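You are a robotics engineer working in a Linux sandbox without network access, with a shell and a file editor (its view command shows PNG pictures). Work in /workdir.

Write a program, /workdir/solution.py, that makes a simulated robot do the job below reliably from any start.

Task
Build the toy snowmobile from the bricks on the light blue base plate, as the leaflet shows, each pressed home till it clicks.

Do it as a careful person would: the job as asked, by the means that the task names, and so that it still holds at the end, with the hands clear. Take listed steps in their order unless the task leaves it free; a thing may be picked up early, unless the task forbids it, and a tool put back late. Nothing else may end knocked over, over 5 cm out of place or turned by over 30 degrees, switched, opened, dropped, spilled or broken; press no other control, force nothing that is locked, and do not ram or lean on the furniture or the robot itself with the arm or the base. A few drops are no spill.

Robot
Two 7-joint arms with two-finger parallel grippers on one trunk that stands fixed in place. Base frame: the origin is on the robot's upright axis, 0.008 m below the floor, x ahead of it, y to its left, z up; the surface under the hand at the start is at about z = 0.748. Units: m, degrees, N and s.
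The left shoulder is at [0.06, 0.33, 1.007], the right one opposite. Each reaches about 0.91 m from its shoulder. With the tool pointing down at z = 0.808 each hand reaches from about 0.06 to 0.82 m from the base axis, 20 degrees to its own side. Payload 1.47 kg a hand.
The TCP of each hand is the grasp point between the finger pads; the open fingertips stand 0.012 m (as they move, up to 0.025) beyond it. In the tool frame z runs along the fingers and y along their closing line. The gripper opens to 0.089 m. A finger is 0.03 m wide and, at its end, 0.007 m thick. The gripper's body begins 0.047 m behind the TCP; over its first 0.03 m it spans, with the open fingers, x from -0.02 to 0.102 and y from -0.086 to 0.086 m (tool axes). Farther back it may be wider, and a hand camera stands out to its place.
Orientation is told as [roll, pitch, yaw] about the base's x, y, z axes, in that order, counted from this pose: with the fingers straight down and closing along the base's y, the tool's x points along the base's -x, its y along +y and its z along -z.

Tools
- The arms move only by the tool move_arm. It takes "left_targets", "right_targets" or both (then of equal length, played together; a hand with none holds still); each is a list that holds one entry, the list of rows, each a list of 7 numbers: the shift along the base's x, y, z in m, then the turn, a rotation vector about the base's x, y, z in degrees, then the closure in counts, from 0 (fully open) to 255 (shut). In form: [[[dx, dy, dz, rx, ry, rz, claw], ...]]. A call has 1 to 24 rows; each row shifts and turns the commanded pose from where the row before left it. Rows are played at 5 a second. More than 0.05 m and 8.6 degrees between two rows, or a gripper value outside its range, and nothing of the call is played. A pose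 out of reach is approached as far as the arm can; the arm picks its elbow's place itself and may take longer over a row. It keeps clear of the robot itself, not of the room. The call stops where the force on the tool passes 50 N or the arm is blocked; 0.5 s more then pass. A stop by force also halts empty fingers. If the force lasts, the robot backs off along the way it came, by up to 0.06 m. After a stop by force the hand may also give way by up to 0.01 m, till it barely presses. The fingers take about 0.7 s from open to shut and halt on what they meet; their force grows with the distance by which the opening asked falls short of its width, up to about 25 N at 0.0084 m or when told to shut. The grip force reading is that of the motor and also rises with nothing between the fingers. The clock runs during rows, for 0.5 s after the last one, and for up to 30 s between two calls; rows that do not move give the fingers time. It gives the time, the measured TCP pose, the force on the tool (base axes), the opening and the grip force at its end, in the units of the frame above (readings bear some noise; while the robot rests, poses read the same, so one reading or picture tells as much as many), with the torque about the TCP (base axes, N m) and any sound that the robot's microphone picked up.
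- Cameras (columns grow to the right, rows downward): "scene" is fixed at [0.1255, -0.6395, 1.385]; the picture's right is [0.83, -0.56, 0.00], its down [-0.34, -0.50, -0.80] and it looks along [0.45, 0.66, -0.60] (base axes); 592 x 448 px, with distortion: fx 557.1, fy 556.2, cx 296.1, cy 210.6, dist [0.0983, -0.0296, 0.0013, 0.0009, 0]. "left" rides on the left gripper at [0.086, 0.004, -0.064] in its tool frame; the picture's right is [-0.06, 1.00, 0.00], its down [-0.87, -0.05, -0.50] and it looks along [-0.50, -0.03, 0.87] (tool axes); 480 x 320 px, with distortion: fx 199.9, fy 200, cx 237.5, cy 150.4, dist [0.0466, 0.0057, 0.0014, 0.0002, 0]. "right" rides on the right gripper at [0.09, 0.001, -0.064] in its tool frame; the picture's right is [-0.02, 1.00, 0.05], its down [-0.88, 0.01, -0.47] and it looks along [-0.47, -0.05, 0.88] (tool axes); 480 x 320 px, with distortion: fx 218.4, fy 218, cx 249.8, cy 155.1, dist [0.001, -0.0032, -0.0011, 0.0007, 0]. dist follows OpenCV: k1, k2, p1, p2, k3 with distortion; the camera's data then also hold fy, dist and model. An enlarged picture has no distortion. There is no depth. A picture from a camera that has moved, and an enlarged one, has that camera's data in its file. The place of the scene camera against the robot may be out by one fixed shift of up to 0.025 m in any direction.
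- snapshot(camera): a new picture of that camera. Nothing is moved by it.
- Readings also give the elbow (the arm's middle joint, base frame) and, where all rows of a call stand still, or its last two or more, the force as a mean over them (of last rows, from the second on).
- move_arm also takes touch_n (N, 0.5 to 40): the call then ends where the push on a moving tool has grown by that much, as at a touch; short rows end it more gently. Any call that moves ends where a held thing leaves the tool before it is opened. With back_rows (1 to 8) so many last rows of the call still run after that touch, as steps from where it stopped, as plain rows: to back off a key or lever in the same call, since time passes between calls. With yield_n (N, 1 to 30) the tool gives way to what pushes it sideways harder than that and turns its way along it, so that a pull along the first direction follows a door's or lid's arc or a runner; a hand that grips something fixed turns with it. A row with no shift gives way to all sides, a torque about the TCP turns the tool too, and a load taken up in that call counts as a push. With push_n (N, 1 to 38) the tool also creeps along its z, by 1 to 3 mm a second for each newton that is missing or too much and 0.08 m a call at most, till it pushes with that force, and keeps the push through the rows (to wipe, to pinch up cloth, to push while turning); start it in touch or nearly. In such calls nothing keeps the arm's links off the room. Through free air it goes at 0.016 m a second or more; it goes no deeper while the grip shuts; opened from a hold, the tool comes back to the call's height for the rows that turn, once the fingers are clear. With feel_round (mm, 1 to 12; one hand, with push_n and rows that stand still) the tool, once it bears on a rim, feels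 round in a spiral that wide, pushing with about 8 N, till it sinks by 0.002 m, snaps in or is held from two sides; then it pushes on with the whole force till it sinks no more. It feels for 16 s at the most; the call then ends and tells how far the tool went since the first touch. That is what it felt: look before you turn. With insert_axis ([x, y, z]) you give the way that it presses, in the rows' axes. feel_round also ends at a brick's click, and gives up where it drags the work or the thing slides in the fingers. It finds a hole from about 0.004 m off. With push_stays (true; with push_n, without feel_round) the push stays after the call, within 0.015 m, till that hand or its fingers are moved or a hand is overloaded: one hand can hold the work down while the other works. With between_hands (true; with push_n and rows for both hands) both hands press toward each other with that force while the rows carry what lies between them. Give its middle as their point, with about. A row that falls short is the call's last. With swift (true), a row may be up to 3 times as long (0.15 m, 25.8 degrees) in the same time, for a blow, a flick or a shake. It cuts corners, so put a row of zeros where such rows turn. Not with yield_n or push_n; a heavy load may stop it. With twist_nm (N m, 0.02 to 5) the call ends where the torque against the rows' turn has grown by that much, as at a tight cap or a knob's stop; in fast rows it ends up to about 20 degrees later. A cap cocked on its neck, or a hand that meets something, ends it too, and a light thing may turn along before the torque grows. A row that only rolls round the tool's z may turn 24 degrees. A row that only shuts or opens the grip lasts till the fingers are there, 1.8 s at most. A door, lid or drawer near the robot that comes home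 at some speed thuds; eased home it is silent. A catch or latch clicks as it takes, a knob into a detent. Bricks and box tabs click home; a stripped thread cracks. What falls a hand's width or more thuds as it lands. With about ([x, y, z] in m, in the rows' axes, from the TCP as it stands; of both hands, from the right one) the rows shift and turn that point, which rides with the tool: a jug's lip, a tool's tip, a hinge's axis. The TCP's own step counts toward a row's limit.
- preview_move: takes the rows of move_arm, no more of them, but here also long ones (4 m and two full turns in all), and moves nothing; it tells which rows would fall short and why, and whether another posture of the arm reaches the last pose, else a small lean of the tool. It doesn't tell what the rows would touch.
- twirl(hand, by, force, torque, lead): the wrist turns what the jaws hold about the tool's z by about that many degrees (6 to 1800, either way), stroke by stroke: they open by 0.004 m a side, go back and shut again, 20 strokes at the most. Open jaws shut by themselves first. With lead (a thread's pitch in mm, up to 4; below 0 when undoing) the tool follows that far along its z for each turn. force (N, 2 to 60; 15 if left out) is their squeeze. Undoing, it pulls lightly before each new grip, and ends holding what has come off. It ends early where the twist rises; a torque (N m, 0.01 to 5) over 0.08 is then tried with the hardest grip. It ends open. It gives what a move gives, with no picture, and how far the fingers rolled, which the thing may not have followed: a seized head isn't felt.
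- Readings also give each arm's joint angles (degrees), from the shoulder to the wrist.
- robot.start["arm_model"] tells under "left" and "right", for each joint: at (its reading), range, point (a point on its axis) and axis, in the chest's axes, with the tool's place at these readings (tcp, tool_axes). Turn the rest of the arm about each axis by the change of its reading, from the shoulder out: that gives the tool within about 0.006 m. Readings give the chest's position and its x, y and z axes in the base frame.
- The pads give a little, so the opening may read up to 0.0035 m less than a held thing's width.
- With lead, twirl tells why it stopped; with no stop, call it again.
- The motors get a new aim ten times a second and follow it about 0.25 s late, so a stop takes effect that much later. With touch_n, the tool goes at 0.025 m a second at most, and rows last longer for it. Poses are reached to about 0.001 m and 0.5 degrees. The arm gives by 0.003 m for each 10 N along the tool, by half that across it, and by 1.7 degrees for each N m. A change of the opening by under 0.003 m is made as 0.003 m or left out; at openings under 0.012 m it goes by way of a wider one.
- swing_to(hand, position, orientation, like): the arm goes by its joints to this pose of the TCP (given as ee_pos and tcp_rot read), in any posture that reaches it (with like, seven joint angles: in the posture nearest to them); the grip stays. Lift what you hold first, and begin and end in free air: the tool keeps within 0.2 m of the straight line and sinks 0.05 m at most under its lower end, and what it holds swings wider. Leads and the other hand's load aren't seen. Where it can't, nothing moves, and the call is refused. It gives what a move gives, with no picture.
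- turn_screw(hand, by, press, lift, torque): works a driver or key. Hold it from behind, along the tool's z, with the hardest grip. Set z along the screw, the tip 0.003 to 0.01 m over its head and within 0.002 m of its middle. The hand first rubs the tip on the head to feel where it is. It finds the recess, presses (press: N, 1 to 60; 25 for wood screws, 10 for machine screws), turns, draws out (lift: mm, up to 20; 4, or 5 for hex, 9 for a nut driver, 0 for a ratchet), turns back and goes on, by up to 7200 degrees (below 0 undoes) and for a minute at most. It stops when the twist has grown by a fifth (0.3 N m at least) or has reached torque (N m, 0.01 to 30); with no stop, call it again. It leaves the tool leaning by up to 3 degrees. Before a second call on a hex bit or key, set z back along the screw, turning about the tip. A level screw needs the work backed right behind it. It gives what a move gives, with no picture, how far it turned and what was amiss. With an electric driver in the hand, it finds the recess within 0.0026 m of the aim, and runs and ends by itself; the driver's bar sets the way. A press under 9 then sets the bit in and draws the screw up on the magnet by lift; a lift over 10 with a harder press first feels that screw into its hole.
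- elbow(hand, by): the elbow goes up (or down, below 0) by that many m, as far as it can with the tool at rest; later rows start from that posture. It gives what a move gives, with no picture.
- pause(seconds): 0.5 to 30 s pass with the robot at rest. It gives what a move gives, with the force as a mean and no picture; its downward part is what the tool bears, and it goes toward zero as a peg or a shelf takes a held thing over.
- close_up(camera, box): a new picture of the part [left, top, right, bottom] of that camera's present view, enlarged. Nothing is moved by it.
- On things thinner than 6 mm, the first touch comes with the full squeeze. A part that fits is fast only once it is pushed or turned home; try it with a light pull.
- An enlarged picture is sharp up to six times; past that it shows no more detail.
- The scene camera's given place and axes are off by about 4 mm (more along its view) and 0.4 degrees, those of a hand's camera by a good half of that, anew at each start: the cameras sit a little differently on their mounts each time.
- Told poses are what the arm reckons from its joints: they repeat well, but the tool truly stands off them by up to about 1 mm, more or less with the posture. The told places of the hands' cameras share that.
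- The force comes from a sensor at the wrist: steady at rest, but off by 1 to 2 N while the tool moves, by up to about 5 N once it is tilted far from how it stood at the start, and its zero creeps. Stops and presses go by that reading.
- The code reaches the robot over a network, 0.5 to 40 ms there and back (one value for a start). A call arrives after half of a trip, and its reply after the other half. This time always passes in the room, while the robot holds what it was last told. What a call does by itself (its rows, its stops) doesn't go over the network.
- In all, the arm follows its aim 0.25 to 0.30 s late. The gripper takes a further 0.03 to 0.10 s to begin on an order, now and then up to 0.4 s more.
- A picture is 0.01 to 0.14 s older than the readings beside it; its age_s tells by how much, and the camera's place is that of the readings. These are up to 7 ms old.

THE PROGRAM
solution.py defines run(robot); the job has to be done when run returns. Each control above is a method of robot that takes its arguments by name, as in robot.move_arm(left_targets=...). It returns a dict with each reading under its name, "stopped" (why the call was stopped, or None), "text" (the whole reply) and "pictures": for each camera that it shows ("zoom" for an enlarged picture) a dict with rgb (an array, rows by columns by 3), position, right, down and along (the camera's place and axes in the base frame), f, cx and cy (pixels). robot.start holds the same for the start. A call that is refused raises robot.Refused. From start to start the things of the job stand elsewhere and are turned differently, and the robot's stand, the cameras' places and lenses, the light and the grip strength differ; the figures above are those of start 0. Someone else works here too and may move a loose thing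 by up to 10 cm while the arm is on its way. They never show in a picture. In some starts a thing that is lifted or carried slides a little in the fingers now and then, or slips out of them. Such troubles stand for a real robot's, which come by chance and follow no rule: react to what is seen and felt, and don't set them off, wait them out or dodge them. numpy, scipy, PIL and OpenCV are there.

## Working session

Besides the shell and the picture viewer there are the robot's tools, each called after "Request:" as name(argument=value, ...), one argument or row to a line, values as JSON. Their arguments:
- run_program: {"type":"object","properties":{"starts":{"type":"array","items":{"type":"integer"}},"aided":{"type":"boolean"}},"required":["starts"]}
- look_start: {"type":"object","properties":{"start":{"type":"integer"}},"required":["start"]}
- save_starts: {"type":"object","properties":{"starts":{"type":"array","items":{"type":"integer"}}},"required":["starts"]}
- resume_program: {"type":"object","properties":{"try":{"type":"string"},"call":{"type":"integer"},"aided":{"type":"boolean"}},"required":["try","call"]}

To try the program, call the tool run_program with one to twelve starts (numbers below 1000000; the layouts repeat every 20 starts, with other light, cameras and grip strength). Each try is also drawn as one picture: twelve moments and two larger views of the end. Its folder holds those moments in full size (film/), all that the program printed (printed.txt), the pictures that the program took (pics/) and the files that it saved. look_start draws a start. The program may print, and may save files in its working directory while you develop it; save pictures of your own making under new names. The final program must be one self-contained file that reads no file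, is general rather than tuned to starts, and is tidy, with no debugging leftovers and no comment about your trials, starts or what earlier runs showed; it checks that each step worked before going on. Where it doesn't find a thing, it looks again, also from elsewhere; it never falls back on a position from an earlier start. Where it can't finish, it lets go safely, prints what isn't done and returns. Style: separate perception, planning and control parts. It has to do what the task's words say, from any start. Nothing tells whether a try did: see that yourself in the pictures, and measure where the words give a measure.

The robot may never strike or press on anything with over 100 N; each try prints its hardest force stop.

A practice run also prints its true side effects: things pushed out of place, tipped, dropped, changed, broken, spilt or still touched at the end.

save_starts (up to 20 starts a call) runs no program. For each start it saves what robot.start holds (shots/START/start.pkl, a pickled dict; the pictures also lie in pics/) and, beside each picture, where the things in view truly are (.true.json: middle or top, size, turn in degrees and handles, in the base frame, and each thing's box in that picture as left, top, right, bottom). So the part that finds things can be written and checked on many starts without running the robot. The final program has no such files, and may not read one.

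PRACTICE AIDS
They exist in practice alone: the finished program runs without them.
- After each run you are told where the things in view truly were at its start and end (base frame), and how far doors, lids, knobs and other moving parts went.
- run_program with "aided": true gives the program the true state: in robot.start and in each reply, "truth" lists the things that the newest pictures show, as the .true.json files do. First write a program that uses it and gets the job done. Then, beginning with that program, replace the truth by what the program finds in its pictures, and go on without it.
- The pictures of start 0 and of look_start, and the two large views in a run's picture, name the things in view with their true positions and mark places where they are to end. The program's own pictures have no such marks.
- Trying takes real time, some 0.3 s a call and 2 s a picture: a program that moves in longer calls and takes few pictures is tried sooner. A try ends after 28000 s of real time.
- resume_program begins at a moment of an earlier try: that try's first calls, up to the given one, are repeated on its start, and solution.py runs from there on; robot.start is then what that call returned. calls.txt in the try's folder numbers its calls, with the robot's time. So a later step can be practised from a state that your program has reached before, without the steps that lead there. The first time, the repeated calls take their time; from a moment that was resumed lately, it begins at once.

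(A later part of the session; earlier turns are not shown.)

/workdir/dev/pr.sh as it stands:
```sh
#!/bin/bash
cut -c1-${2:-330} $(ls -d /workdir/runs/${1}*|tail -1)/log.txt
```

```bash
cd /workdir && dev/pr.sh 008 200 | sed -e 's/ d\[[^]]*\]//' -e 's/  */ /g'
```

```text
===== black 2x4 brick
 [1] r [ 587. -257.9 777.7] [-0.1,0.1,-95.7] F[0.2,0.1,-0.2] w49.9 
 [2] r [ 587. -257.8 777.8] [-0.1,0.1,-95.9] F[0.0,-0.3,0.0] w31.7 
 [3] r [ 586.9 -257.8 849. ] [-0.1,0.1,-96.0] F[0.1,0.2,-0.5] w31.7 
held [ -1.66 0.87 -33.48] [0.11 0.39 0.18] 0.73
--- off (0, 0, 6)
 [5] r [543. -65.6 813.3] [-0.1,-0.5,-1.2] F[0.0,0.1,0.3] w31.7 
held [ -1.53 0.89 -33.64] [0.3 0.24 0.17] 0.64
base [506.21 -61.13 745.29] [ -0. -0.02 172.64] 0.73
 [8] r [539.1 -65.5 792.7] [-0.3,0.0,-1.4] F[0.0,-0.1,0.0] w31.7 
 rel [-0.42 0.43 7.38] [-0.01 0.22 6.13]
 [9] r [539.4 -65.9 788.4] [-0.3,0.0,-1.4] F[-0.2,-0.2,0.5] w31.7 {'touch_n': 2} STOP 
 rel [-0.07 0.07 3.08] [-0.01 0.22 6.13]
 [10] r [539.1 -66. 788.4] [-0.1,-0.2,-1.5] F[1.0,-0.6,4.1] w31.7 
 [11] r [539.1 -66. 788.3] [-0.2,0.0,-1.5] F[0.6,-0.1,9.8] w31.7 
 [12] r [539.1 -66. 788.3] [-0.1,0.1,-1.6] F[1.7,-0.3,13.4] w31.7 
 [13] r [539. -66.1 788.2] [-0.1,0.0,-1.7] F[2.0,0.7,16.7] w31.7 
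 [14] r [538.9 -66.2 788.2] [-0.2,-0.1,-1.7] F[1.6,0.4,22.7] w31.7 
 [15] r [538.5 -66.3 788. ] [-0.1,-0.2,-1.8] F[0.8,0.4,27.0] w31.7 
 [16] r [538.5 -66.3 788. ] [-0.1,-0.3,-1.8] F[2.4,0.1,30.4] w31.7 
 [17] r [538.3 -66.1 786.8] [-0.4,-0.1,-1.6] F[4.2,1.5,32.9] w31.7 
 rel [-1.07 -0.32 1.47] [-0.11 0.12 5.93]
 [18] r [536.5 -65.3 786.7] [-0.4,0.0,-1.6] F[0.1,0.2,-0.2] w31.7 
 rel [-3.02 0.24 1.38] [-0.11 0.22 5.93]
--- off (0, 0, 4)
 [19] r [537.8 -66.1 810.8] [-0.5,0.0,-3.6] F[-0.2,0.3,-0.4] w31.7 
held [ -1.45 0.91 -32.02] [0.45 0.56 0.13] 0.64
base [504.83 -61.04 745.54] [ 0.01 -0.03 172.68] 0.71
 [22] r [536.1 -65.8 791.3] [-0.3,-0.4,-3.6] F[0.0,0.2,-0.1] w31.7 
 rel [-1.65 -0.07 7.34] [0.15 0.13 3.85]
 [23] r [536.3 -65.5 786.7] [-0.3,-0.4,-3.6] F[0.5,0.1,0.1] w31.7 {'touch_n': 2} STOP 
 rel [-1.49 0.25 2.74] [0.15 0.13 3.85]
 [24] r [535.8 -65.5 787. ] [-0.7,-0.3,-3.7] F[0.8,0.2,4.3] w31.7 
 [25] r [535.8 -65.7 786.9] [-0.4,-0.3,-3.7] F[0.5,-0.1,9.8] w31.7 
 [26] r [535.8 -65.7 786.8] [-0.3,-0.2,-3.8] F[1.8,0.0,13.6] w31.7 
 [27] r [535.8 -65.7 786.8] [-0.2,-0.1,-3.3] F[3.9,0.8,15.7] w31.7 
 [28] r [535.8 -65.7 786.7] [-0.4,-0.1,-3.4] F[0.1,-0.8,23.9] w31.7 
 [29] r [535.7 -65.8 786.6] [-0.4,-0.2,-3.5] F[1.4,-0.9,27.3] w31.7 
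 [30] r [535.7 -65.8 786.6] [-0.3,-0.3,-3.5] F[2.7,0.6,30.2] w31.7 
 [31] r [535.7 -65.7 786.4] [-0.8,-0.3,-3.5] F[3.1,-0.1,35.6] w31.7 
 rel [-2.1 -0.31 2.44] [-0.35 0.23 3.95]
 [32] r [533.4 -65.1 786.3] [-0.6,-0.2,-3.7] F[0.0,0.0,0.1] w31.7 
 rel [-4.52 0.11 2.34] [-0.15 0.33 3.75]
--- off (0, 0, 2.5)
 [33] r [536.3 -64.7 809.2] [-0.6,-0.3,-4.7] F[-0.4,0.5,-0.1] w31.7 
held [ -1.43 0.97 -31.41] [0.9 0.71 0.27] 0.63
base [503.12 -60.38 745.37] [ 0.02 -0.04 172.76] 0.71
 [36] r [533.8 -64. 789.9] [-1.1,-0.3,-5.2] F[0.4,0.0,-0.1] w31.7 
 rel [-2.4 0.59 6.72] [-0.18 0.37 2.29]
 [37] r [534.2 -63.8 786. ] [-1.1,-0.3,-5.2] F[-0.3,-0.1,0.1] w31.7 {'touch_n': 2} STOP 
 rel [-2.02 0.84 2.82] [-0.18 0.37 2.29]
 [38] r [533.8 -64. 786. ] [-0.9,-0.5,-5.2] F[1.1,1.0,4.1] w31.7 
 [39] r [533.8 -64. 786. ] [-1.1,-0.4,-5.2] F[0.5,0.2,9.5] w31.7 
 [40] r [533.7 -64. 786. ] [-1.1,-0.4,-5.2] F[2.2,1.0,12.5] w31.7 
 [41] r [533.7 -64.1 785.9] [-1.0,-0.2,-5.2] F[-0.9,-0.7,19.9] w31.7 
 [42] r [533.3 -64.3 786. ] [-0.8,-0.4,-5.2] F[2.3,1.3,22.3] w31.7 
 [43] r [533.3 -64.3 785.9] [-0.8,-0.4,-5.2] F[-0.9,-0.5,27.9] w31.7 
 [44] r [533.3 -64.3 785.9] [-0.9,-0.4,-5.2] F[-0.4,-0.8,34.0] w31.7 
 [45] r [533.3 -64.2 785.8] [-1.0,-0.3,-5.2] F[-1.8,-1.6,38.4] w31.7 
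 rel [-2.87 0.38 2.62] [-0.08 0.37 2.29]
 [46] r [532.6 -63.4 785.5] [-1.1,-0.2,-5.2] F[0.5,-0.3,0.6] w31.7 
 rel [-3.71 1.03 2.33] [-0.18 0.47 2.29]
--- off (0, 0, 0)
 [47] r [535.7 -63.7 808. ] [-1.0,-0.4,-7.6] F[-0.2,-0.3,-0.3] w31.7 
held [ -1.39 0.89 -30.96] [0.6 0.48 0.19] 0.65
base [501.43 -59.98 745.56] [ 0.03 -0.06 172.84] 0.72
 [50] r [532.9 -63.2 789.5] [-1.1,-0.3,-7.6] F[0.0,0.2,-0.4] w31.7 
 rel [-1.62 1.03 6.59] [-0.47 0.12 -0.25]
 [51] r [533.5 -63. 785.5] [-1.1,-0.4,-7.6] F[0.2,-0.2,0.4] w31.7 {'touch_n': 2} STOP 
 rel [-0.99 1.31 2.59] [-0.47 0.02 -0.25]
 [52] r [533.3 -63.1 785.5] [-1.0,-0.4,-7.6] F[-0.2,-0.8,5.0] w31.7 
 [53] r [533.4 -63.1 785.5] [-0.9,-0.3,-7.3] F[1.7,0.3,8.8] w31.7 
 [54] r [533.5 -63. 785.5] [-0.8,-0.2,-7.3] F[2.2,1.5,13.3] w31.7 
 [55] r [533.5 -63. 785.5] [-0.9,-0.2,-7.4] F[1.4,-0.3,17.8] w31.7 
 [56] r [533.5 -63. 785.4] [-0.8,-0.1,-7.3] F[-0.9,-0.6,25.9] w31.7 
 [57] r [533.4 -63.1 785.4] [-0.7,-0.2,-7.3] F[-0.2,-1.1,29.0] w31.7 
 [58] r [533.4 -63.1 785.3] [-0.7,-0.2,-7.4] F[1.3,-0.7,30.9] w31.7 
 [59] r [533.3 -63. 785.2] [-0.8,-0.3,-7.4] F[1.7,0.3,37.1] w31.7 
 rel [-1.24 1.44 2.3 ] [-0.17 0.12 -0.05]
 [60] r [533. -60.7 785.5] [-1.0,-0.2,-7.4] F[-0.1,-0.5,2.0] w31.7 
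 rel [-1.88 3.58 2.6 ] [-0.37 0.22 -0.05]
 [61] r [533.3 -61.4 784.6] [-0.8,-0.6,-7.4] F[-0.1,0.2,-0.4] w43.6 
 [62] r [532.6 -61.9 825. ] [-0.9,-0.3,-7.4] F[0.1,0.0,-0.1] w43.6 
base [500.59 -61.48 745.57] [ 0.05 -0.09 172.67] 0.71
CHECK [2.84 0.37 2.24] [-0.52 0.39 0.57] 0.69
===== black 2x3 brick
 [65] r [ 419.4 -306.3 778. ] [-0.2,-0.1,-17.9] F[0.3,0.4,-0.1] w49.5 
 [66] r [ 419.3 -306.3 778.1] [-0.2,-0.1,-17.9] F[0.1,0.1,-0.1] w31.7 
 [67] r [ 419. -306. 848.3] [-0.2,0.0,-17.9] F[0.0,0.2,-0.5] w31.7 
held [ -0.2 0.85 -33.8 ] [0.29 0.7 0.18] 0.63
--- off (0, 3, 0)
 [69] r [540.4 -61.3 829.7] [-0.3,-0.7,-7.5] F[-0.1,0.2,-0.1] w31.7 
held [ -0.17 0.86 -33.88] [0.18 0.69 0.2 ] 0.63
base [500.46 -61.81 745.47] [ 0.06 -0.1 172.72] 0.68
 [72] r [539.9 -62.3 811.9] [-0.3,-0.7,-7.5] F[0.0,0.4,-0.2] w31.7 
 rel [-0.63 5.17 7.02] [-0.06 -0.11 -0.02]
 [73] r [540.2 -62.3 811.9] [-0.3,-0.7,-7.5] F[-0.3,0.3,0.1] w31.7 {'touch_n': 2} STOP 
 rel [-0.33 5.2 7.02] [-0.06 -0.11 -0.02]
 [74] r [540. -62.3 811.8] [-0.3,-0.4,-7.6] F[1.4,0.5,4.1] w31.7 
 [75] r [540. -62.2 811.8] [-0.5,-0.3,-7.6] F[1.1,1.1,10.0] w31.7 
 [76] r [539.9 -62.3 811.8] [-0.4,-0.4,-7.6] F[1.9,1.6,13.0] w31.7 
 [77] r [540. -62.3 811.8] [-0.4,-0.2,-7.6] F[1.6,1.1,17.5] w31.7 
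 [78] r [539.9 -62.3 811.7] [-0.4,-0.3,-7.6] F[1.9,0.5,22.9] w31.7 
 [79] r [540. -62.2 811.6] [-0.6,-0.3,-7.3] F[1.1,0.9,26.8] w31.7 
 [80] r [539.9 -62.2 811.5] [-0.5,-0.5,-7.3] F[1.9,1.8,30.2] w31.7 
 [81] r [540. -62.2 810.4] [-0.5,-0.6,-7.3] F[1.7,1.3,33.4] w31.7 
 rel [-0.6 5.16 5.52] [-0.26 -0.01 0.18]
 [82] r [540.2 -60.1 810.4] [-0.8,-0.5,-7.3] F[-0.1,0.0,0.3] w31.7 
 rel [-0.73 7.09 5.52] [-0.56 0.09 0.17]
--- off (0, 2.2, 0)
 [83] r [540.5 -62.6 830.4] [-0.7,-0.5,-7.4] F[-0.3,0.0,-0.4] w31.7 
held [ -0.08 0.84 -32.34] [0.09 1.17 0.21] 0.64
base [500.92 -61.16 745.82] [ 0.07 -0.12 172.79] 0.69
 [86] r [540.4 -62.4 810.5] [-0.6,-0.9,-7.3] F[-0.3,0.3,-0.2] w31.7 
 rel [-0.32 4.19 6.82] [-0.45 0.15 0.11]
 [87] r [540.8 -62. 810.4] [-0.6,-0.9,-7.4] F[0.1,0.4,0.2] w31.7 {'touch_n': 2} STOP 
 rel [0.03 4.64 6.72] [-0.45 0.15 0.01]
 [88] r [540.4 -62.1 810.4] [-0.4,-1.1,-7.4] F[1.1,0.1,4.1] w31.7 
 [89] r [540.5 -62.3 810.3] [-0.2,-0.8,-7.5] F[0.6,0.6,9.7] w31.7 
 [90] r [540.4 -62.3 810.3] [-0.3,-0.9,-7.5] F[2.3,0.8,13.0] w31.7 
 [91] r [540.6 -62.2 810.3] [-0.4,-0.6,-7.2] F[0.7,0.9,18.2] w31.7 
 [92] r [540.6 -62.2 810.2] [-0.5,-0.6,-7.2] F[2.1,0.1,22.3] w31.7 
 [93] r [540.5 -62.3 810.2] [-0.3,-0.7,-7.2] F[1.1,0.7,27.2] w31.7 
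 [94] r [540.5 -62.2 810.1] [-0.4,-0.7,-7.3] F[1.9,0.6,30.4] w31.7 
 [95] r [540.4 -62.2 809.7] [-0.6,-0.9,-7.3] F[2.5,1.6,35.0] w31.7 
 rel [-0.34 4.39 6.02] [-0.45 0.15 0.11]
 [96] r [541.1 -59.2 809.6] [-0.6,-0.9,-7.4] F[0.1,0.5,-0.1] w31.7 
 rel [-0.02 7.45 5.93] [-0.45 0.15 0.01]
--- off (0, 1.5, 0)
 [97] r [541.2 -62.8 829. ] [-0.6,-0.9,-7.4] F[-0.3,0.4,-0.2] w31.7 
held [ -0.14 0.86 -31.71] [0.21 1.56 0.26] 0.62
base [501.12 -60.23 745.58] [ 0.08 -0.14 172.88] 0.68
 [100] r [540.9 -61.8 809.8] [-0.4,-1.4,-7.4] F[0.0,0.3,-0.3] w31.7 
 rel [0.23 3.96 7.02] [-0.11 0.02 -0.03]
 [101] r [541. -61.4 809.8] [-0.4,-1.4,-7.3] F[-0.1,0.4,0.2] w31.7 {'touch_n': 2} STOP 
 rel [0.28 4.37 7.02] [-0.11 0.02 0.07]
 [102] r [540.9 -61.3 809.7] [-0.5,-1.2,-7.2] F[0.4,0.6,4.0] w31.7 
 [103] r [540.8 -61.3 809.8] [-0.5,-1.4,-7.3] F[0.4,0.4,9.6] w31.7 
 [104] r [540.9 -61.3 809.7] [-0.6,-1.1,-7.3] F[1.5,1.5,12.6] w31.7 
 [105] r [540.9 -61.3 809.7] [-0.5,-1.1,-7.3] F[1.5,0.3,17.3] w31.7 
 [106] r [540.9 -61.4 809.7] [-0.4,-1.2,-7.3] F[2.0,1.2,22.2] w31.7 
 [107] r [540.9 -61.5 809.6] [-0.4,-1.1,-7.3] F[1.2,0.4,26.7] w31.7 
 [108] r [540.9 -61.4 809.5] [-0.7,-1.1,-7.2] F[0.1,0.2,32.6] w31.7 
 [109] r [540.9 -61.4 809.4] [-0.6,-1.2,-7.2] F[0.2,-0.1,36.9] w31.7 
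 rel [0.07 4.25 6.61] [-0.31 0.22 0.17]
 [110] r [541.7 -57.4 810. ] [-0.7,-1.5,-7.3] F[-0.5,0.6,0.0] w31.7 
 rel [0.53 8.26 7.22] [-0.41 -0.08 0.06]
--- off (0, 1, 0)
 [111] r [541.6 -61.5 828.6] [-0.7,-1.5,-7.3] F[0.0,0.6,-0.1] w31.7 
held [ -0.17 0.83 -31.43] [0.08 1.81 0.17] 0.61
base [502.02 -59.2 745.59] [ 0.09 -0.15 172.96] 0.67
 [114] r [542.3 -60.2 809.7] [-0.7,-1.5,-6.9] F[0.0,0.5,-0.1] w31.7 
 rel [0.66 4.35 7.19] [-0.53 0.16 0.29]
 [115] r [542.2 -59.9 809.6] [-0.7,-1.5,-6.9] F[-0.2,0.6,0.5] w31.7 {'touch_n': 2} STOP 
 rel [0.53 4.63 7.09] [-0.53 0.16 0.29]
 [116] r [541.9 -60.1 809.6] [-0.5,-1.6,-6.9] F[0.2,1.3,4.5] w31.7 
 [117] r [541.9 -60.1 809.5] [-0.5,-1.4,-6.9] F[1.2,0.9,9.3] w31.7 
 [118] r [541.9 -60.3 809.5] [-0.3,-1.4,-6.9] F[0.5,0.8,14.3] w31.7 
 [119] r [541.9 -60.3 809.5] [-0.4,-1.3,-6.9] F[1.7,1.0,17.5] w31.7 
 [120] r [541.8 -60.4 809.5] [-0.2,-1.4,-6.9] F[2.9,1.7,22.8] w31.7 
 [121] r [541.9 -60.3 809.5] [-0.5,-1.2,-6.9] F[1.2,0.6,26.8] w31.7 
 [122] r [541.8 -60.3 809.5] [-0.3,-1.3,-6.9] F[2.3,0.1,32.8] w31.7 
 [123] r [541.9 -60.2 809.4] [-0.6,-1.2,-6.9] F[1.4,0.0,36.8] w31.7 
 rel [0.1 4.35 6.88] [-0.43 0.46 0.29]
 [124] r [543.1 -56.3 809.4] [-0.4,-1.6,-7.0] F[-0.2,0.4,0.6] w31.7 
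 rel [1.03 8.48 6.9 ] [-0.23 0.06 0.2 ]
--- off (0, 0, 0)
 [125] r [542.2 -60.3 828. ] [-0.4,-1.7,-7.0] F[0.0,0.5,-0.2] w31.7 
held [ -0.11 0.85 -31.4 ] [0.19 1.73 0.19] 0.62
base [502.83 -57.91 745.57] [ 0.1 -0.16 172.99] 0.67
 [128] r [543.6 -59.6 810. ] [-0.4,-1.7,-7.0] F[-0.2,0.2,0.1] w31.7 
 rel [1.4 3.87 7.56] [-0.12 -0.13 0.18]
 [129] r [543.6 -59.6 809.5] [-0.4,-1.7,-7.0] F[0.4,0.7,0.3] w31.7 {'touch_n': 2} STOP 
 rel [1.4 3.88 7.06] [-0.12 -0.13 0.18]
 [130] r [543.1 -59.7 809.4] [-0.5,-1.3,-7.0] F[-0.1,0.2,4.4] w31.7 
 [131] r [543.1 -59.6 809.4] [-0.7,-1.3,-7.0] F[0.4,0.8,9.7] w31.7 
 [132] r [543.2 -59.7 809.3] [-0.6,-1.1,-7.1] F[1.8,0.2,13.1] w31.7 
 [133] r [543.1 -59.7 809.4] [-0.5,-1.3,-7.1] F[1.0,0.6,17.4] w31.7 
 [134] r [543.2 -59.7 809.3] [-0.6,-1.1,-7.1] F[2.0,0.0,22.8] w31.7 
 [135] r [543.2 -59.9 809.3] [-0.4,-1.1,-7.1] F[0.2,0.6,27.2] w31.7 
 [136] r [543.1 -59.7 809.3] [-0.6,-1.3,-7.1] F[2.4,0.5,30.5] w31.7 
 [137] r [543.3 -59.8 809.2] [-0.7,-0.9,-7.1] F[0.5,0.5,37.5] w31.7 
 rel [0.69 3.48 6.75] [-0.42 0.67 0.08]
 [138] r [545.4 -55.5 809.6] [-0.6,-1.4,-6.7] F[-0.3,0.3,1.1] w31.7 
 rel [2.52 8.06 7.16] [-0.32 0.17 0.48]
 [139] r [545.3 -55.5 809.4] [-0.6,-1.4,-6.7] F[-0.3,0.7,-0.2] w43.6 
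 [140] r [545.2 -55.5 849.3] [-0.6,-1.4,-6.7] F[0.0,0.7,-0.4] w43.6 
base [503.92 -56.33 745.71] [ 0.11 -0.18 173.02] 0.7
CHECK [-1.55 -6.46 6.18] [0.2 0.45 0.45] 0.68
===== red 2x2 plate
 [143] r [ 414.5 -238.3 776.7] [-0.4,0.1,-124.5] F[-0.1,0.8,-0.3] w49.5 
 [144] r [ 415.7 -238.1 779.1] [-0.2,0.3,-124.5] F[-0.9,1.0,3.6] w25.5 
 [145] r [ 414. -238.7 846.3] [-0.4,0.2,-124.5] F[-0.2,0.4,-0.8] w25.5 
held [ 4.27 0.95 -35.48] [ 0.21 -0. -0.13] 0.67
--- off (0, 0, 0)
 [147] r [452.5 -60.7 812.4] [-0.7,0.1,-6.5] F[-0.2,0.7,-0.2] w25.5 
held [ 4.46 0.93 -35.46] [ 0.33 -0.59 -0.14] 0.7
base [503.91 -56.22 744.82] [ 0.07 -0.26 173. ] 0.63
 [150] r [452.7 -61.1 793.2] [-0.9,0.7,-6.6] F[0.1,0.4,-0.2] w25.5 
 rel [1.73 5.31 6.24] [-0.5 -0.15 0.27]
 [151] r [453.2 -60.8 790. ] [-0.9,0.7,-6.6] F[0.2,0.6,-0.1] w25.5 {'touch_n': 2} STOP 
 rel [2.2 5.67 3.04] [-0.5 -0.15 0.27]
 [152] r [452.9 -61.3 789.9] [-0.7,0.8,-6.6] F[0.6,1.2,3.8] w25.5 
 [153] r [452.9 -61.6 789.7] [-0.5,0.5,-6.6] F[-0.4,0.3,9.0] w25.5 
 [154] r [452.9 -61.5 789.6] [-0.7,0.5,-6.7] F[0.9,-0.2,13.4] w25.3 
 [155] r [453. -61.6 789.6] [-0.8,0.6,-6.3] F[0.9,0.0,16.5] w25.3 
 [156] r [452.9 -61.6 789.5] [-0.9,0.5,-6.3] F[0.9,-0.9,23.2] w25.3 
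 [157] r [453. -61.6 789.5] [-0.9,0.6,-6.3] F[1.6,0.0,27.4] w25.3 
 [158] r [452.9 -61.6 789.4] [-0.8,0.4,-6.3] F[1.7,-0.6,30.1] w25.3 
 [159] r [452.9 -61.6 789.3] [-0.7,0.5,-6.3] F[2.2,0.2,34.8] w25.3 
 rel [2.12 4.99 2.35] [-0.3 -0.35 0.57]
 [160] r [454.6 -55.5 789.4] [-0.8,0.9,-6.5] F[-0.7,0.2,1.6] w25.3 
 rel [ 2.82 11.17 2.44] [-0.4 0.05 0.37]
 [161] r [454.5 -55.4 788.2] [-0.8,0.9,-6.5] F[0.0,0.5,-0.2] w43.6 
 [162] r [454.3 -55.7 828.2] [-0.8,0.9,-6.5] F[-0.4,0.0,-0.2] w43.6 
base [505.34 -52.76 744.7 ] [ 0.06 -0.27 172.66] 0.62
CHECK [-2.56 4.88 1.1 ] [-2.8 1.27 1.13] 0.37
===== black 1x4 plate
 [165] r [ 531.5 -238.6 772.9] [-0.6,0.3,-70.5] F[-0.4,0.3,-0.3] w33.7 
 [166] r [ 531.5 -238.6 773. ] [-0.6,0.3,-70.5] F[-0.2,0.5,-0.3] w15.6 
 [167] r [ 530.8 -238.4 842.7] [-0.7,0.3,-70.5] F[-0.4,0.7,-0.9] w15.6 
held [ 3.88 0.79 -29.63] [-0.07 -0.78 0.15] 0.7
 [169] r [459.1 -18. 804.4] [-0.4,1.0,-7.1] F[-0.1,0.6,-0.4] w15.6 
held [ 3.87 0.68 -29.45] [ 0.09 -0.81 -0.11] 0.56
base [505.33 -52.72 744.69] [ 0.09 -0.3 172.69] 0.59
 [172] r [459. -17.8 786.9] [-0.4,1.0,-6.7] F[-0.3,0.4,-0.3] w15.6 
 rel [0.89 5.23 6.09] [-0.23 -0.11 0.51]
 [173] r [459.5 -17.9 783.9] [-0.5,1.0,-6.7] F[0.0,0.3,0.3] w15.6 {'touch_n': 2} STOP 
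 rel [1.41 5.14 3.09] [-0.33 -0.11 0.51]
 [174] r [459.5 -17.9 783.9] [-0.5,1.0,-6.7] F[-0.1,0.8,-0.1] w27.5 
 [175] r [459.1 -18. 823.8] [-0.5,1.1,-6.7] F[0.0,0.3,-0.4] w27.9 
base [505.03 -52.69 745.02] [ 0.11 -0.36 172.76] 0.61
CHECK [-2.76 -5.16 -0.6 ] [1.28 2.15 0.72] 0.68
 [178] r [459.3 -17.9 823.9] [-0.5,1.1,-6.7] F[0.1,0.4,-0.4] w3.5 
 [179] r [462.4 -17.9 793.5] [-0.5,0.6,-6.7] F[0.4,-0.1,-0.2] w3.5 
 [180] r [462. -17.6 793. ] [-0.6,0.5,-6.7] F[-0.2,0.1,1.3] w0.0 {'touch_n': 2} STOP 
 [181] r [461.9 -17.8 793.2] [-0.4,0.3,-6.6] F[-0.9,0.3,5.1] w3.5 
 [182] r [461.8 -17.6 793.2] [-0.6,0.1,-6.6] F[0.6,0.8,8.8] w3.5 
 [183] r [461.9 -17.3 793. ] [-0.3,0.3,-6.6] F[0.1,1.3,12.7] w4.0 
 [184] r [461.4 -17.3 792.8] [-0.5,0.2,-6.4] F[0.8,2.9,16.5] w0.0 
 [185] r [461.4 -17.2 792.8] [-0.6,0.3,-6.7] F[0.4,1.7,21.8] w0.0 
 [186] r [461.3 -17.3 792.7] [-0.4,0.1,-6.7] F[0.1,1.8,27.5] w0.0 
 [187] r [461.3 -17.2 792.7] [-0.6,0.0,-6.7] F[1.2,2.7,31.4] w0.0 
 [188] r [461.3 -17.1 792.7] [-0.9,0.1,-6.7] F[0.7,1.1,37.1] w0.0 
 [189] r [462.8 -12.2 793.3] [-0.4,0.2,-7.0] F[-0.1,-0.5,2.0] w3.5 STOP ['stopped in row 7 (right hand): the held thing left the tool; the commanded pose is now the measured one']
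 [190] r [462.5 -12.8 833.4] [-0.4,0.4,-6.9] F[-0.2,0.6,-0.5] w4.0 
 [191] r [462.6 -12.8 833.6] [-0.4,0.3,-6.9] F[-0.2,0.5,-0.2] w40.0 
base [505.78 -49.59 745.08] [ 0.14 -0.4 172.47] 0.59
CHECK [2.17 4.45 6.01] [-0.9 -0.1 1.77] 0.41
```

```bash
cd /workdir && ls -la . src dev runs && cat src/a_geometry.py
```

```text
.:
total 68
drwxr-xr-x  9 agent agent  4096 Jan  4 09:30 .
drwxr-xr-x 22 root  root   4096 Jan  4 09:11 ..
drwxr-xr-x  2 agent agent  4096 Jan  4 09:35 __pycache__
drwxr-xr-x  2 agent agent  4096 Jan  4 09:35 dev
drwxr-xr-x  2 agent agent  4096 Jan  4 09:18 pics
drwxr-xr-x  9 agent agent  4096 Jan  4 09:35 runs
drwxr-xr-x 22 agent agent  4096 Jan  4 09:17 shots
-rw-r--r--  1 agent agent 32507 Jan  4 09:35 solution.py
drwxr-xr-x  2 agent agent  4096 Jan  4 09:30 src
drwxr-xr-x  3 agent agent  4096 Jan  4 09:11 start0

dev:
total 56
drwxr-xr-x 2 agent agent 4096 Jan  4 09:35 .
drwxr-xr-x 9 agent agent 4096 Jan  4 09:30 ..
-rw-r--r-- 1 agent agent 2931 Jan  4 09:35 exp_common.py
-rw-r--r-- 1 agent agent 2304 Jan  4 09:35 give.py
-rw-r--r-- 1 agent agent 1139 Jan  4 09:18 leafall.py
-rw-r--r-- 1 agent agent 3401 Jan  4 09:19 leafboxes.json
-rw-r--r-- 1 agent agent 2183 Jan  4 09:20 lib0.py
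-rwxr-xr-x 1 agent agent  170 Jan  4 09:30 mk.sh
-rw-r--r-- 1 agent agent  884 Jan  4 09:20 mont.py
-rwxr-xr-x 1 agent agent   75 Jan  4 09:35 pr.sh
-rw-r--r-- 1 agent agent  701 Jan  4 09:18 rect_leaf.py
-rw-r--r-- 1 agent agent 1032 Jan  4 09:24 t1.py
-rw-r--r-- 1 agent agent 1508 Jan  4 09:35 trace.py
-rw-r--r-- 1 agent agent 1362 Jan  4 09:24 v.py

runs:
total 36
drwxr-xr-x 9 agent agent 4096 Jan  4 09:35 .
drwxr-xr-x 9 agent agent 4096 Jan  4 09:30 ..
drwxr-xr-x 4 agent agent 4096 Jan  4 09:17 002_start1
drwxr-xr-x 4 agent agent 4096 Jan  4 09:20 003_start0
drwxr-xr-x 4 agent agent 4096 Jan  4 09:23 004_start0
drwxr-xr-x 4 agent agent 4096 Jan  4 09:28 005_start0
drwxr-xr-x 4 agent agent 4096 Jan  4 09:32 006_start0
drwxr-xr-x 4 agent agent 4096 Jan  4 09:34 007_start20
drwxr-xr-x 4 agent agent 4096 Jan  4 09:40 008_start20

src:
total 40
drwxr-xr-x 2 agent agent  4096 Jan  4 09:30 .
drwxr-xr-x 9 agent agent  4096 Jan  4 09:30 ..
-rw-r--r-- 1 agent agent  6868 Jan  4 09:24 a_geometry.py
-rw-r--r-- 1 agent agent 13842 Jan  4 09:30 b_fit.py
-rw-r--r-- 1 agent agent  6511 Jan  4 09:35 m_control.py
"""Builds the leaflet's toy snowmobile on the light blue base plate.

Parts of this file: geometry and the model, perception, planning, control, and the job that ties them together.
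Lengths are in metres, angles in degrees, poses are 4 x 4 matrices in the robot's base frame.
"""
from dataclasses import dataclass, field
from functools import cached_property, lru_cache

import cv2
import numpy as np
from scipy.optimize import least_squares, linear_sum_assignment
from scipy.spatial.transform import Rotation

# ---------------------------------------------------------------------------------------------------------------
# Geometry
# ---------------------------------------------------------------------------------------------------------------

MM = 0.001
UP = np.array([0.0, 0.0, 1.0])


def pose_at(x=0.0, y=0.0, z=0.0, yaw=0.0):
    c, s = np.cos(np.radians(yaw)), np.sin(np.radians(yaw))
    return np.array([[c, -s, 0, x], [s, c, 0, y], [0, 0, 1, z], [0, 0, 0, 1.0]])


def pose_from(rotation, position):
    pose = np.eye(4)
    pose[:3, :3], pose[:3, 3] = rotation, position
    return pose


def pose_from_twist(twist):
    """The pose for a shift and a rotation vector in radians."""
    return pose_from(cv2.Rodrigues(np.asarray(twist[3:], float))[0], twist[:3])


def twist_of(pose):
    return np.r_[pose[:3, 3], Rotation.from_matrix(pose[:3, :3]).as_rotvec()]


def inverse(pose):
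    return pose_from(pose[:3, :3].T, -pose[:3, :3].T @ pose[:3, 3])


def carry(pose, points):
    return np.asarray(points, float) @ pose[:3, :3].T + pose[:3, 3]


def shifted(pose, shift):
    return pose_from(pose[:3, :3], pose[:3, 3] + shift)


def yaw_of(pose):
    return float(np.degrees(np.arctan2(pose[1, 0] - pose[0, 1], pose[0, 0] + pose[1, 1])))


def tilt_of(pose):
    return float(np.degrees(np.arccos(np.clip(pose[2, 2], -1, 1))))


def wrap(angle, period=360.0):
    return (angle + period / 2) % period - period / 2


def unit(vectors):
    return vectors / np.maximum(np.linalg.norm(vectors, axis=-1, keepdims=True), 1e-12)


@dataclass
class Solid:
    """A convex body: all points p with normals @ p <= offsets."""
    normals: np.ndarray
    offsets: np.ndarray
    corners: np.ndarray

    @staticmethod
    def box(low, high):
        corners = np.array([[x, y, z] for x in (low[0], high[0]) for y in (low[1], high[1]) for z in (low[2], high[2])])
        return Solid(np.vstack([np.eye(3), -np.eye(3)]), np.r_[high, -np.asarray(low)], corners)

    def placed(self, pose):
        normals = self.normals @ pose[:3, :3].T
        return Solid(normals, self.offsets + normals @ pose[:3, 3], carry(pose, self.corners))

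    def gap(self, points):
        """How far each point is outside at least; below zero it is inside."""
        return (points @ self.normals.T - self.offsets).max(axis=-1)

    def hides(self, points, eye, grown=0.0):
        """Tells for each point whether the line of sight from the eye to it passes through the body."""
        room = self.offsets + grown - points @ self.normals.T
        rate = (eye - points) @ self.normals.T
        rate = np.where(np.abs(rate) < 1e-12, 1e-12, rate)
        cut = room / rate
        return np.where(rate < 0, cut, 0).max(axis=1).clip(0) < np.where(rate > 0, cut, 1).min(axis=1).clip(None, 1)


# ---------------------------------------------------------------------------------------------------------------
# The bricks and the leaflet's model
# ---------------------------------------------------------------------------------------------------------------

PITCH = 16 * MM
LAYER = 6.4 * MM
PLAY = 0.2 * MM
STUD_HEIGHT = 4.2 * MM
STUD_RADIUS = 4.7 * MM
STUD_BORE = 3.0 * MM
SLOPE_LIP = 3.4 * MM


@dataclass(frozen=True)
class Kind:
    """A kind of brick. Its frame is in the middle of its underside; a slope falls toward its +x."""
    name: str
    colour: str
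    length: int
    width: int
    layers: int
    sloped: bool = False

    @cached_property
    def size(self):
        return np.array([self.length * PITCH - 2 * PLAY, self.width * PITCH - 2 * PLAY, self.layers * LAYER])

    @property
    def period(self):
        """The smallest turn that leaves it looking the same."""
        return 360 if self.sloped else 90 if self.length == self.width else 180

    @cached_property
    def profile(self):
        """The corners of its side, as x and z, anticlockwise."""
        x, z = self.size[0] / 2, self.size[2]
        front = [(x, SLOPE_LIP), (PITCH - PLAY - x, z)] if self.sloped else [(x, z)]
        return np.array([(-x, 0), (x, 0), *front, (-x, z)])

    @cached_property
    def studs(self):
        """The middles of the studs' tops."""
        return np.array([[(i + 0.5 - self.length / 2) * PITCH, (j + 0.5 - self.width / 2) * PITCH,
                          self.size[2] + STUD_HEIGHT]
                         for i in range(1 if self.sloped else self.length) for j in range(self.width)])

    @cached_property
    def solid(self):
        along = unit(np.roll(self.profile, -1, axis=0) - self.profile)
        normals = np.vstack([np.c_[along[:, 1], np.zeros(len(along)), -along[:, 0]], [0, 1, 0], [0, -1, 0]])
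        corners = np.array([[x, side * self.size[1] / 2, z] for side in (1, -1) for x, z in self.profile])
        return Solid(normals, (corners @ normals.T).max(axis=0), corners)


BASE = Kind("light blue base plate", "blue", 10, 6, 1)
SKI = Kind("black 1x4 plate", "black", 4, 1, 1)
GREY_PLATE = Kind("grey 2x4 plate", "grey", 4, 2, 1)
GREY_BRICK = Kind("grey 2x4 brick", "grey", 4, 2, 3)
TRACK = Kind("black 2x4 brick", "black", 4, 2, 3)
SHORT_DECK = Kind("red 2x2 plate", "red", 2, 2, 1)
LONG_DECK = Kind("red 2x6 plate", "red", 6, 2, 1)
HOOD = Kind("red 2x3 slope", "red", 3, 2, 3, sloped=True)
ENGINE = Kind("red 2x2 brick", "red", 2, 2, 3)
SEAT = Kind("black 2x3 brick", "black", 3, 2, 3)
RIDER = Kind("green 2x2 brick", "green", 2, 2, 3)
SCREEN = Kind("white 2x2 slope", "white", 2, 2, 3, sloped=True)
HELMET = Kind("yellow 2x2 brick", "yellow", 2, 2, 3)


@dataclass(frozen=True)
class Place:
    """Where the leaflet puts a brick: its middle in studs from the base plate's corner, and its layer above it."""
    step: int
    kind: Kind
    column: float
    row: float
    layer: int
    turn: float = 0.0

    @cached_property
    def pose(self):
        return pose_at((self.column - BASE.length / 2) * PITCH, (self.row - BASE.width / 2) * PITCH,
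                       (self.layer + 1) * LAYER, self.turn)


LEAFLET = (
    Place(2, SKI, 8, 1.5, 0), Place(2, SKI, 8, 4.5, 0),
    Place(3, GREY_PLATE, 3, 3, 0),
    Place(4, GREY_BRICK, 7, 3, 1, turn=90), Place(4, TRACK, 3, 3, 1),
    Place(5, SHORT_DECK, 2, 3, 4), Place(5, LONG_DECK, 6, 3, 4),
    Place(6, HOOD, 7.5, 3, 5), Place(6, ENGINE, 5, 3, 5), Place(6, SEAT, 2.5, 3, 5),
    Place(7, RIDER, 3, 3, 8), Place(7, SCREEN, 6, 3, 8),
    Place(8, HELMET, 3, 3, 11),
)
```

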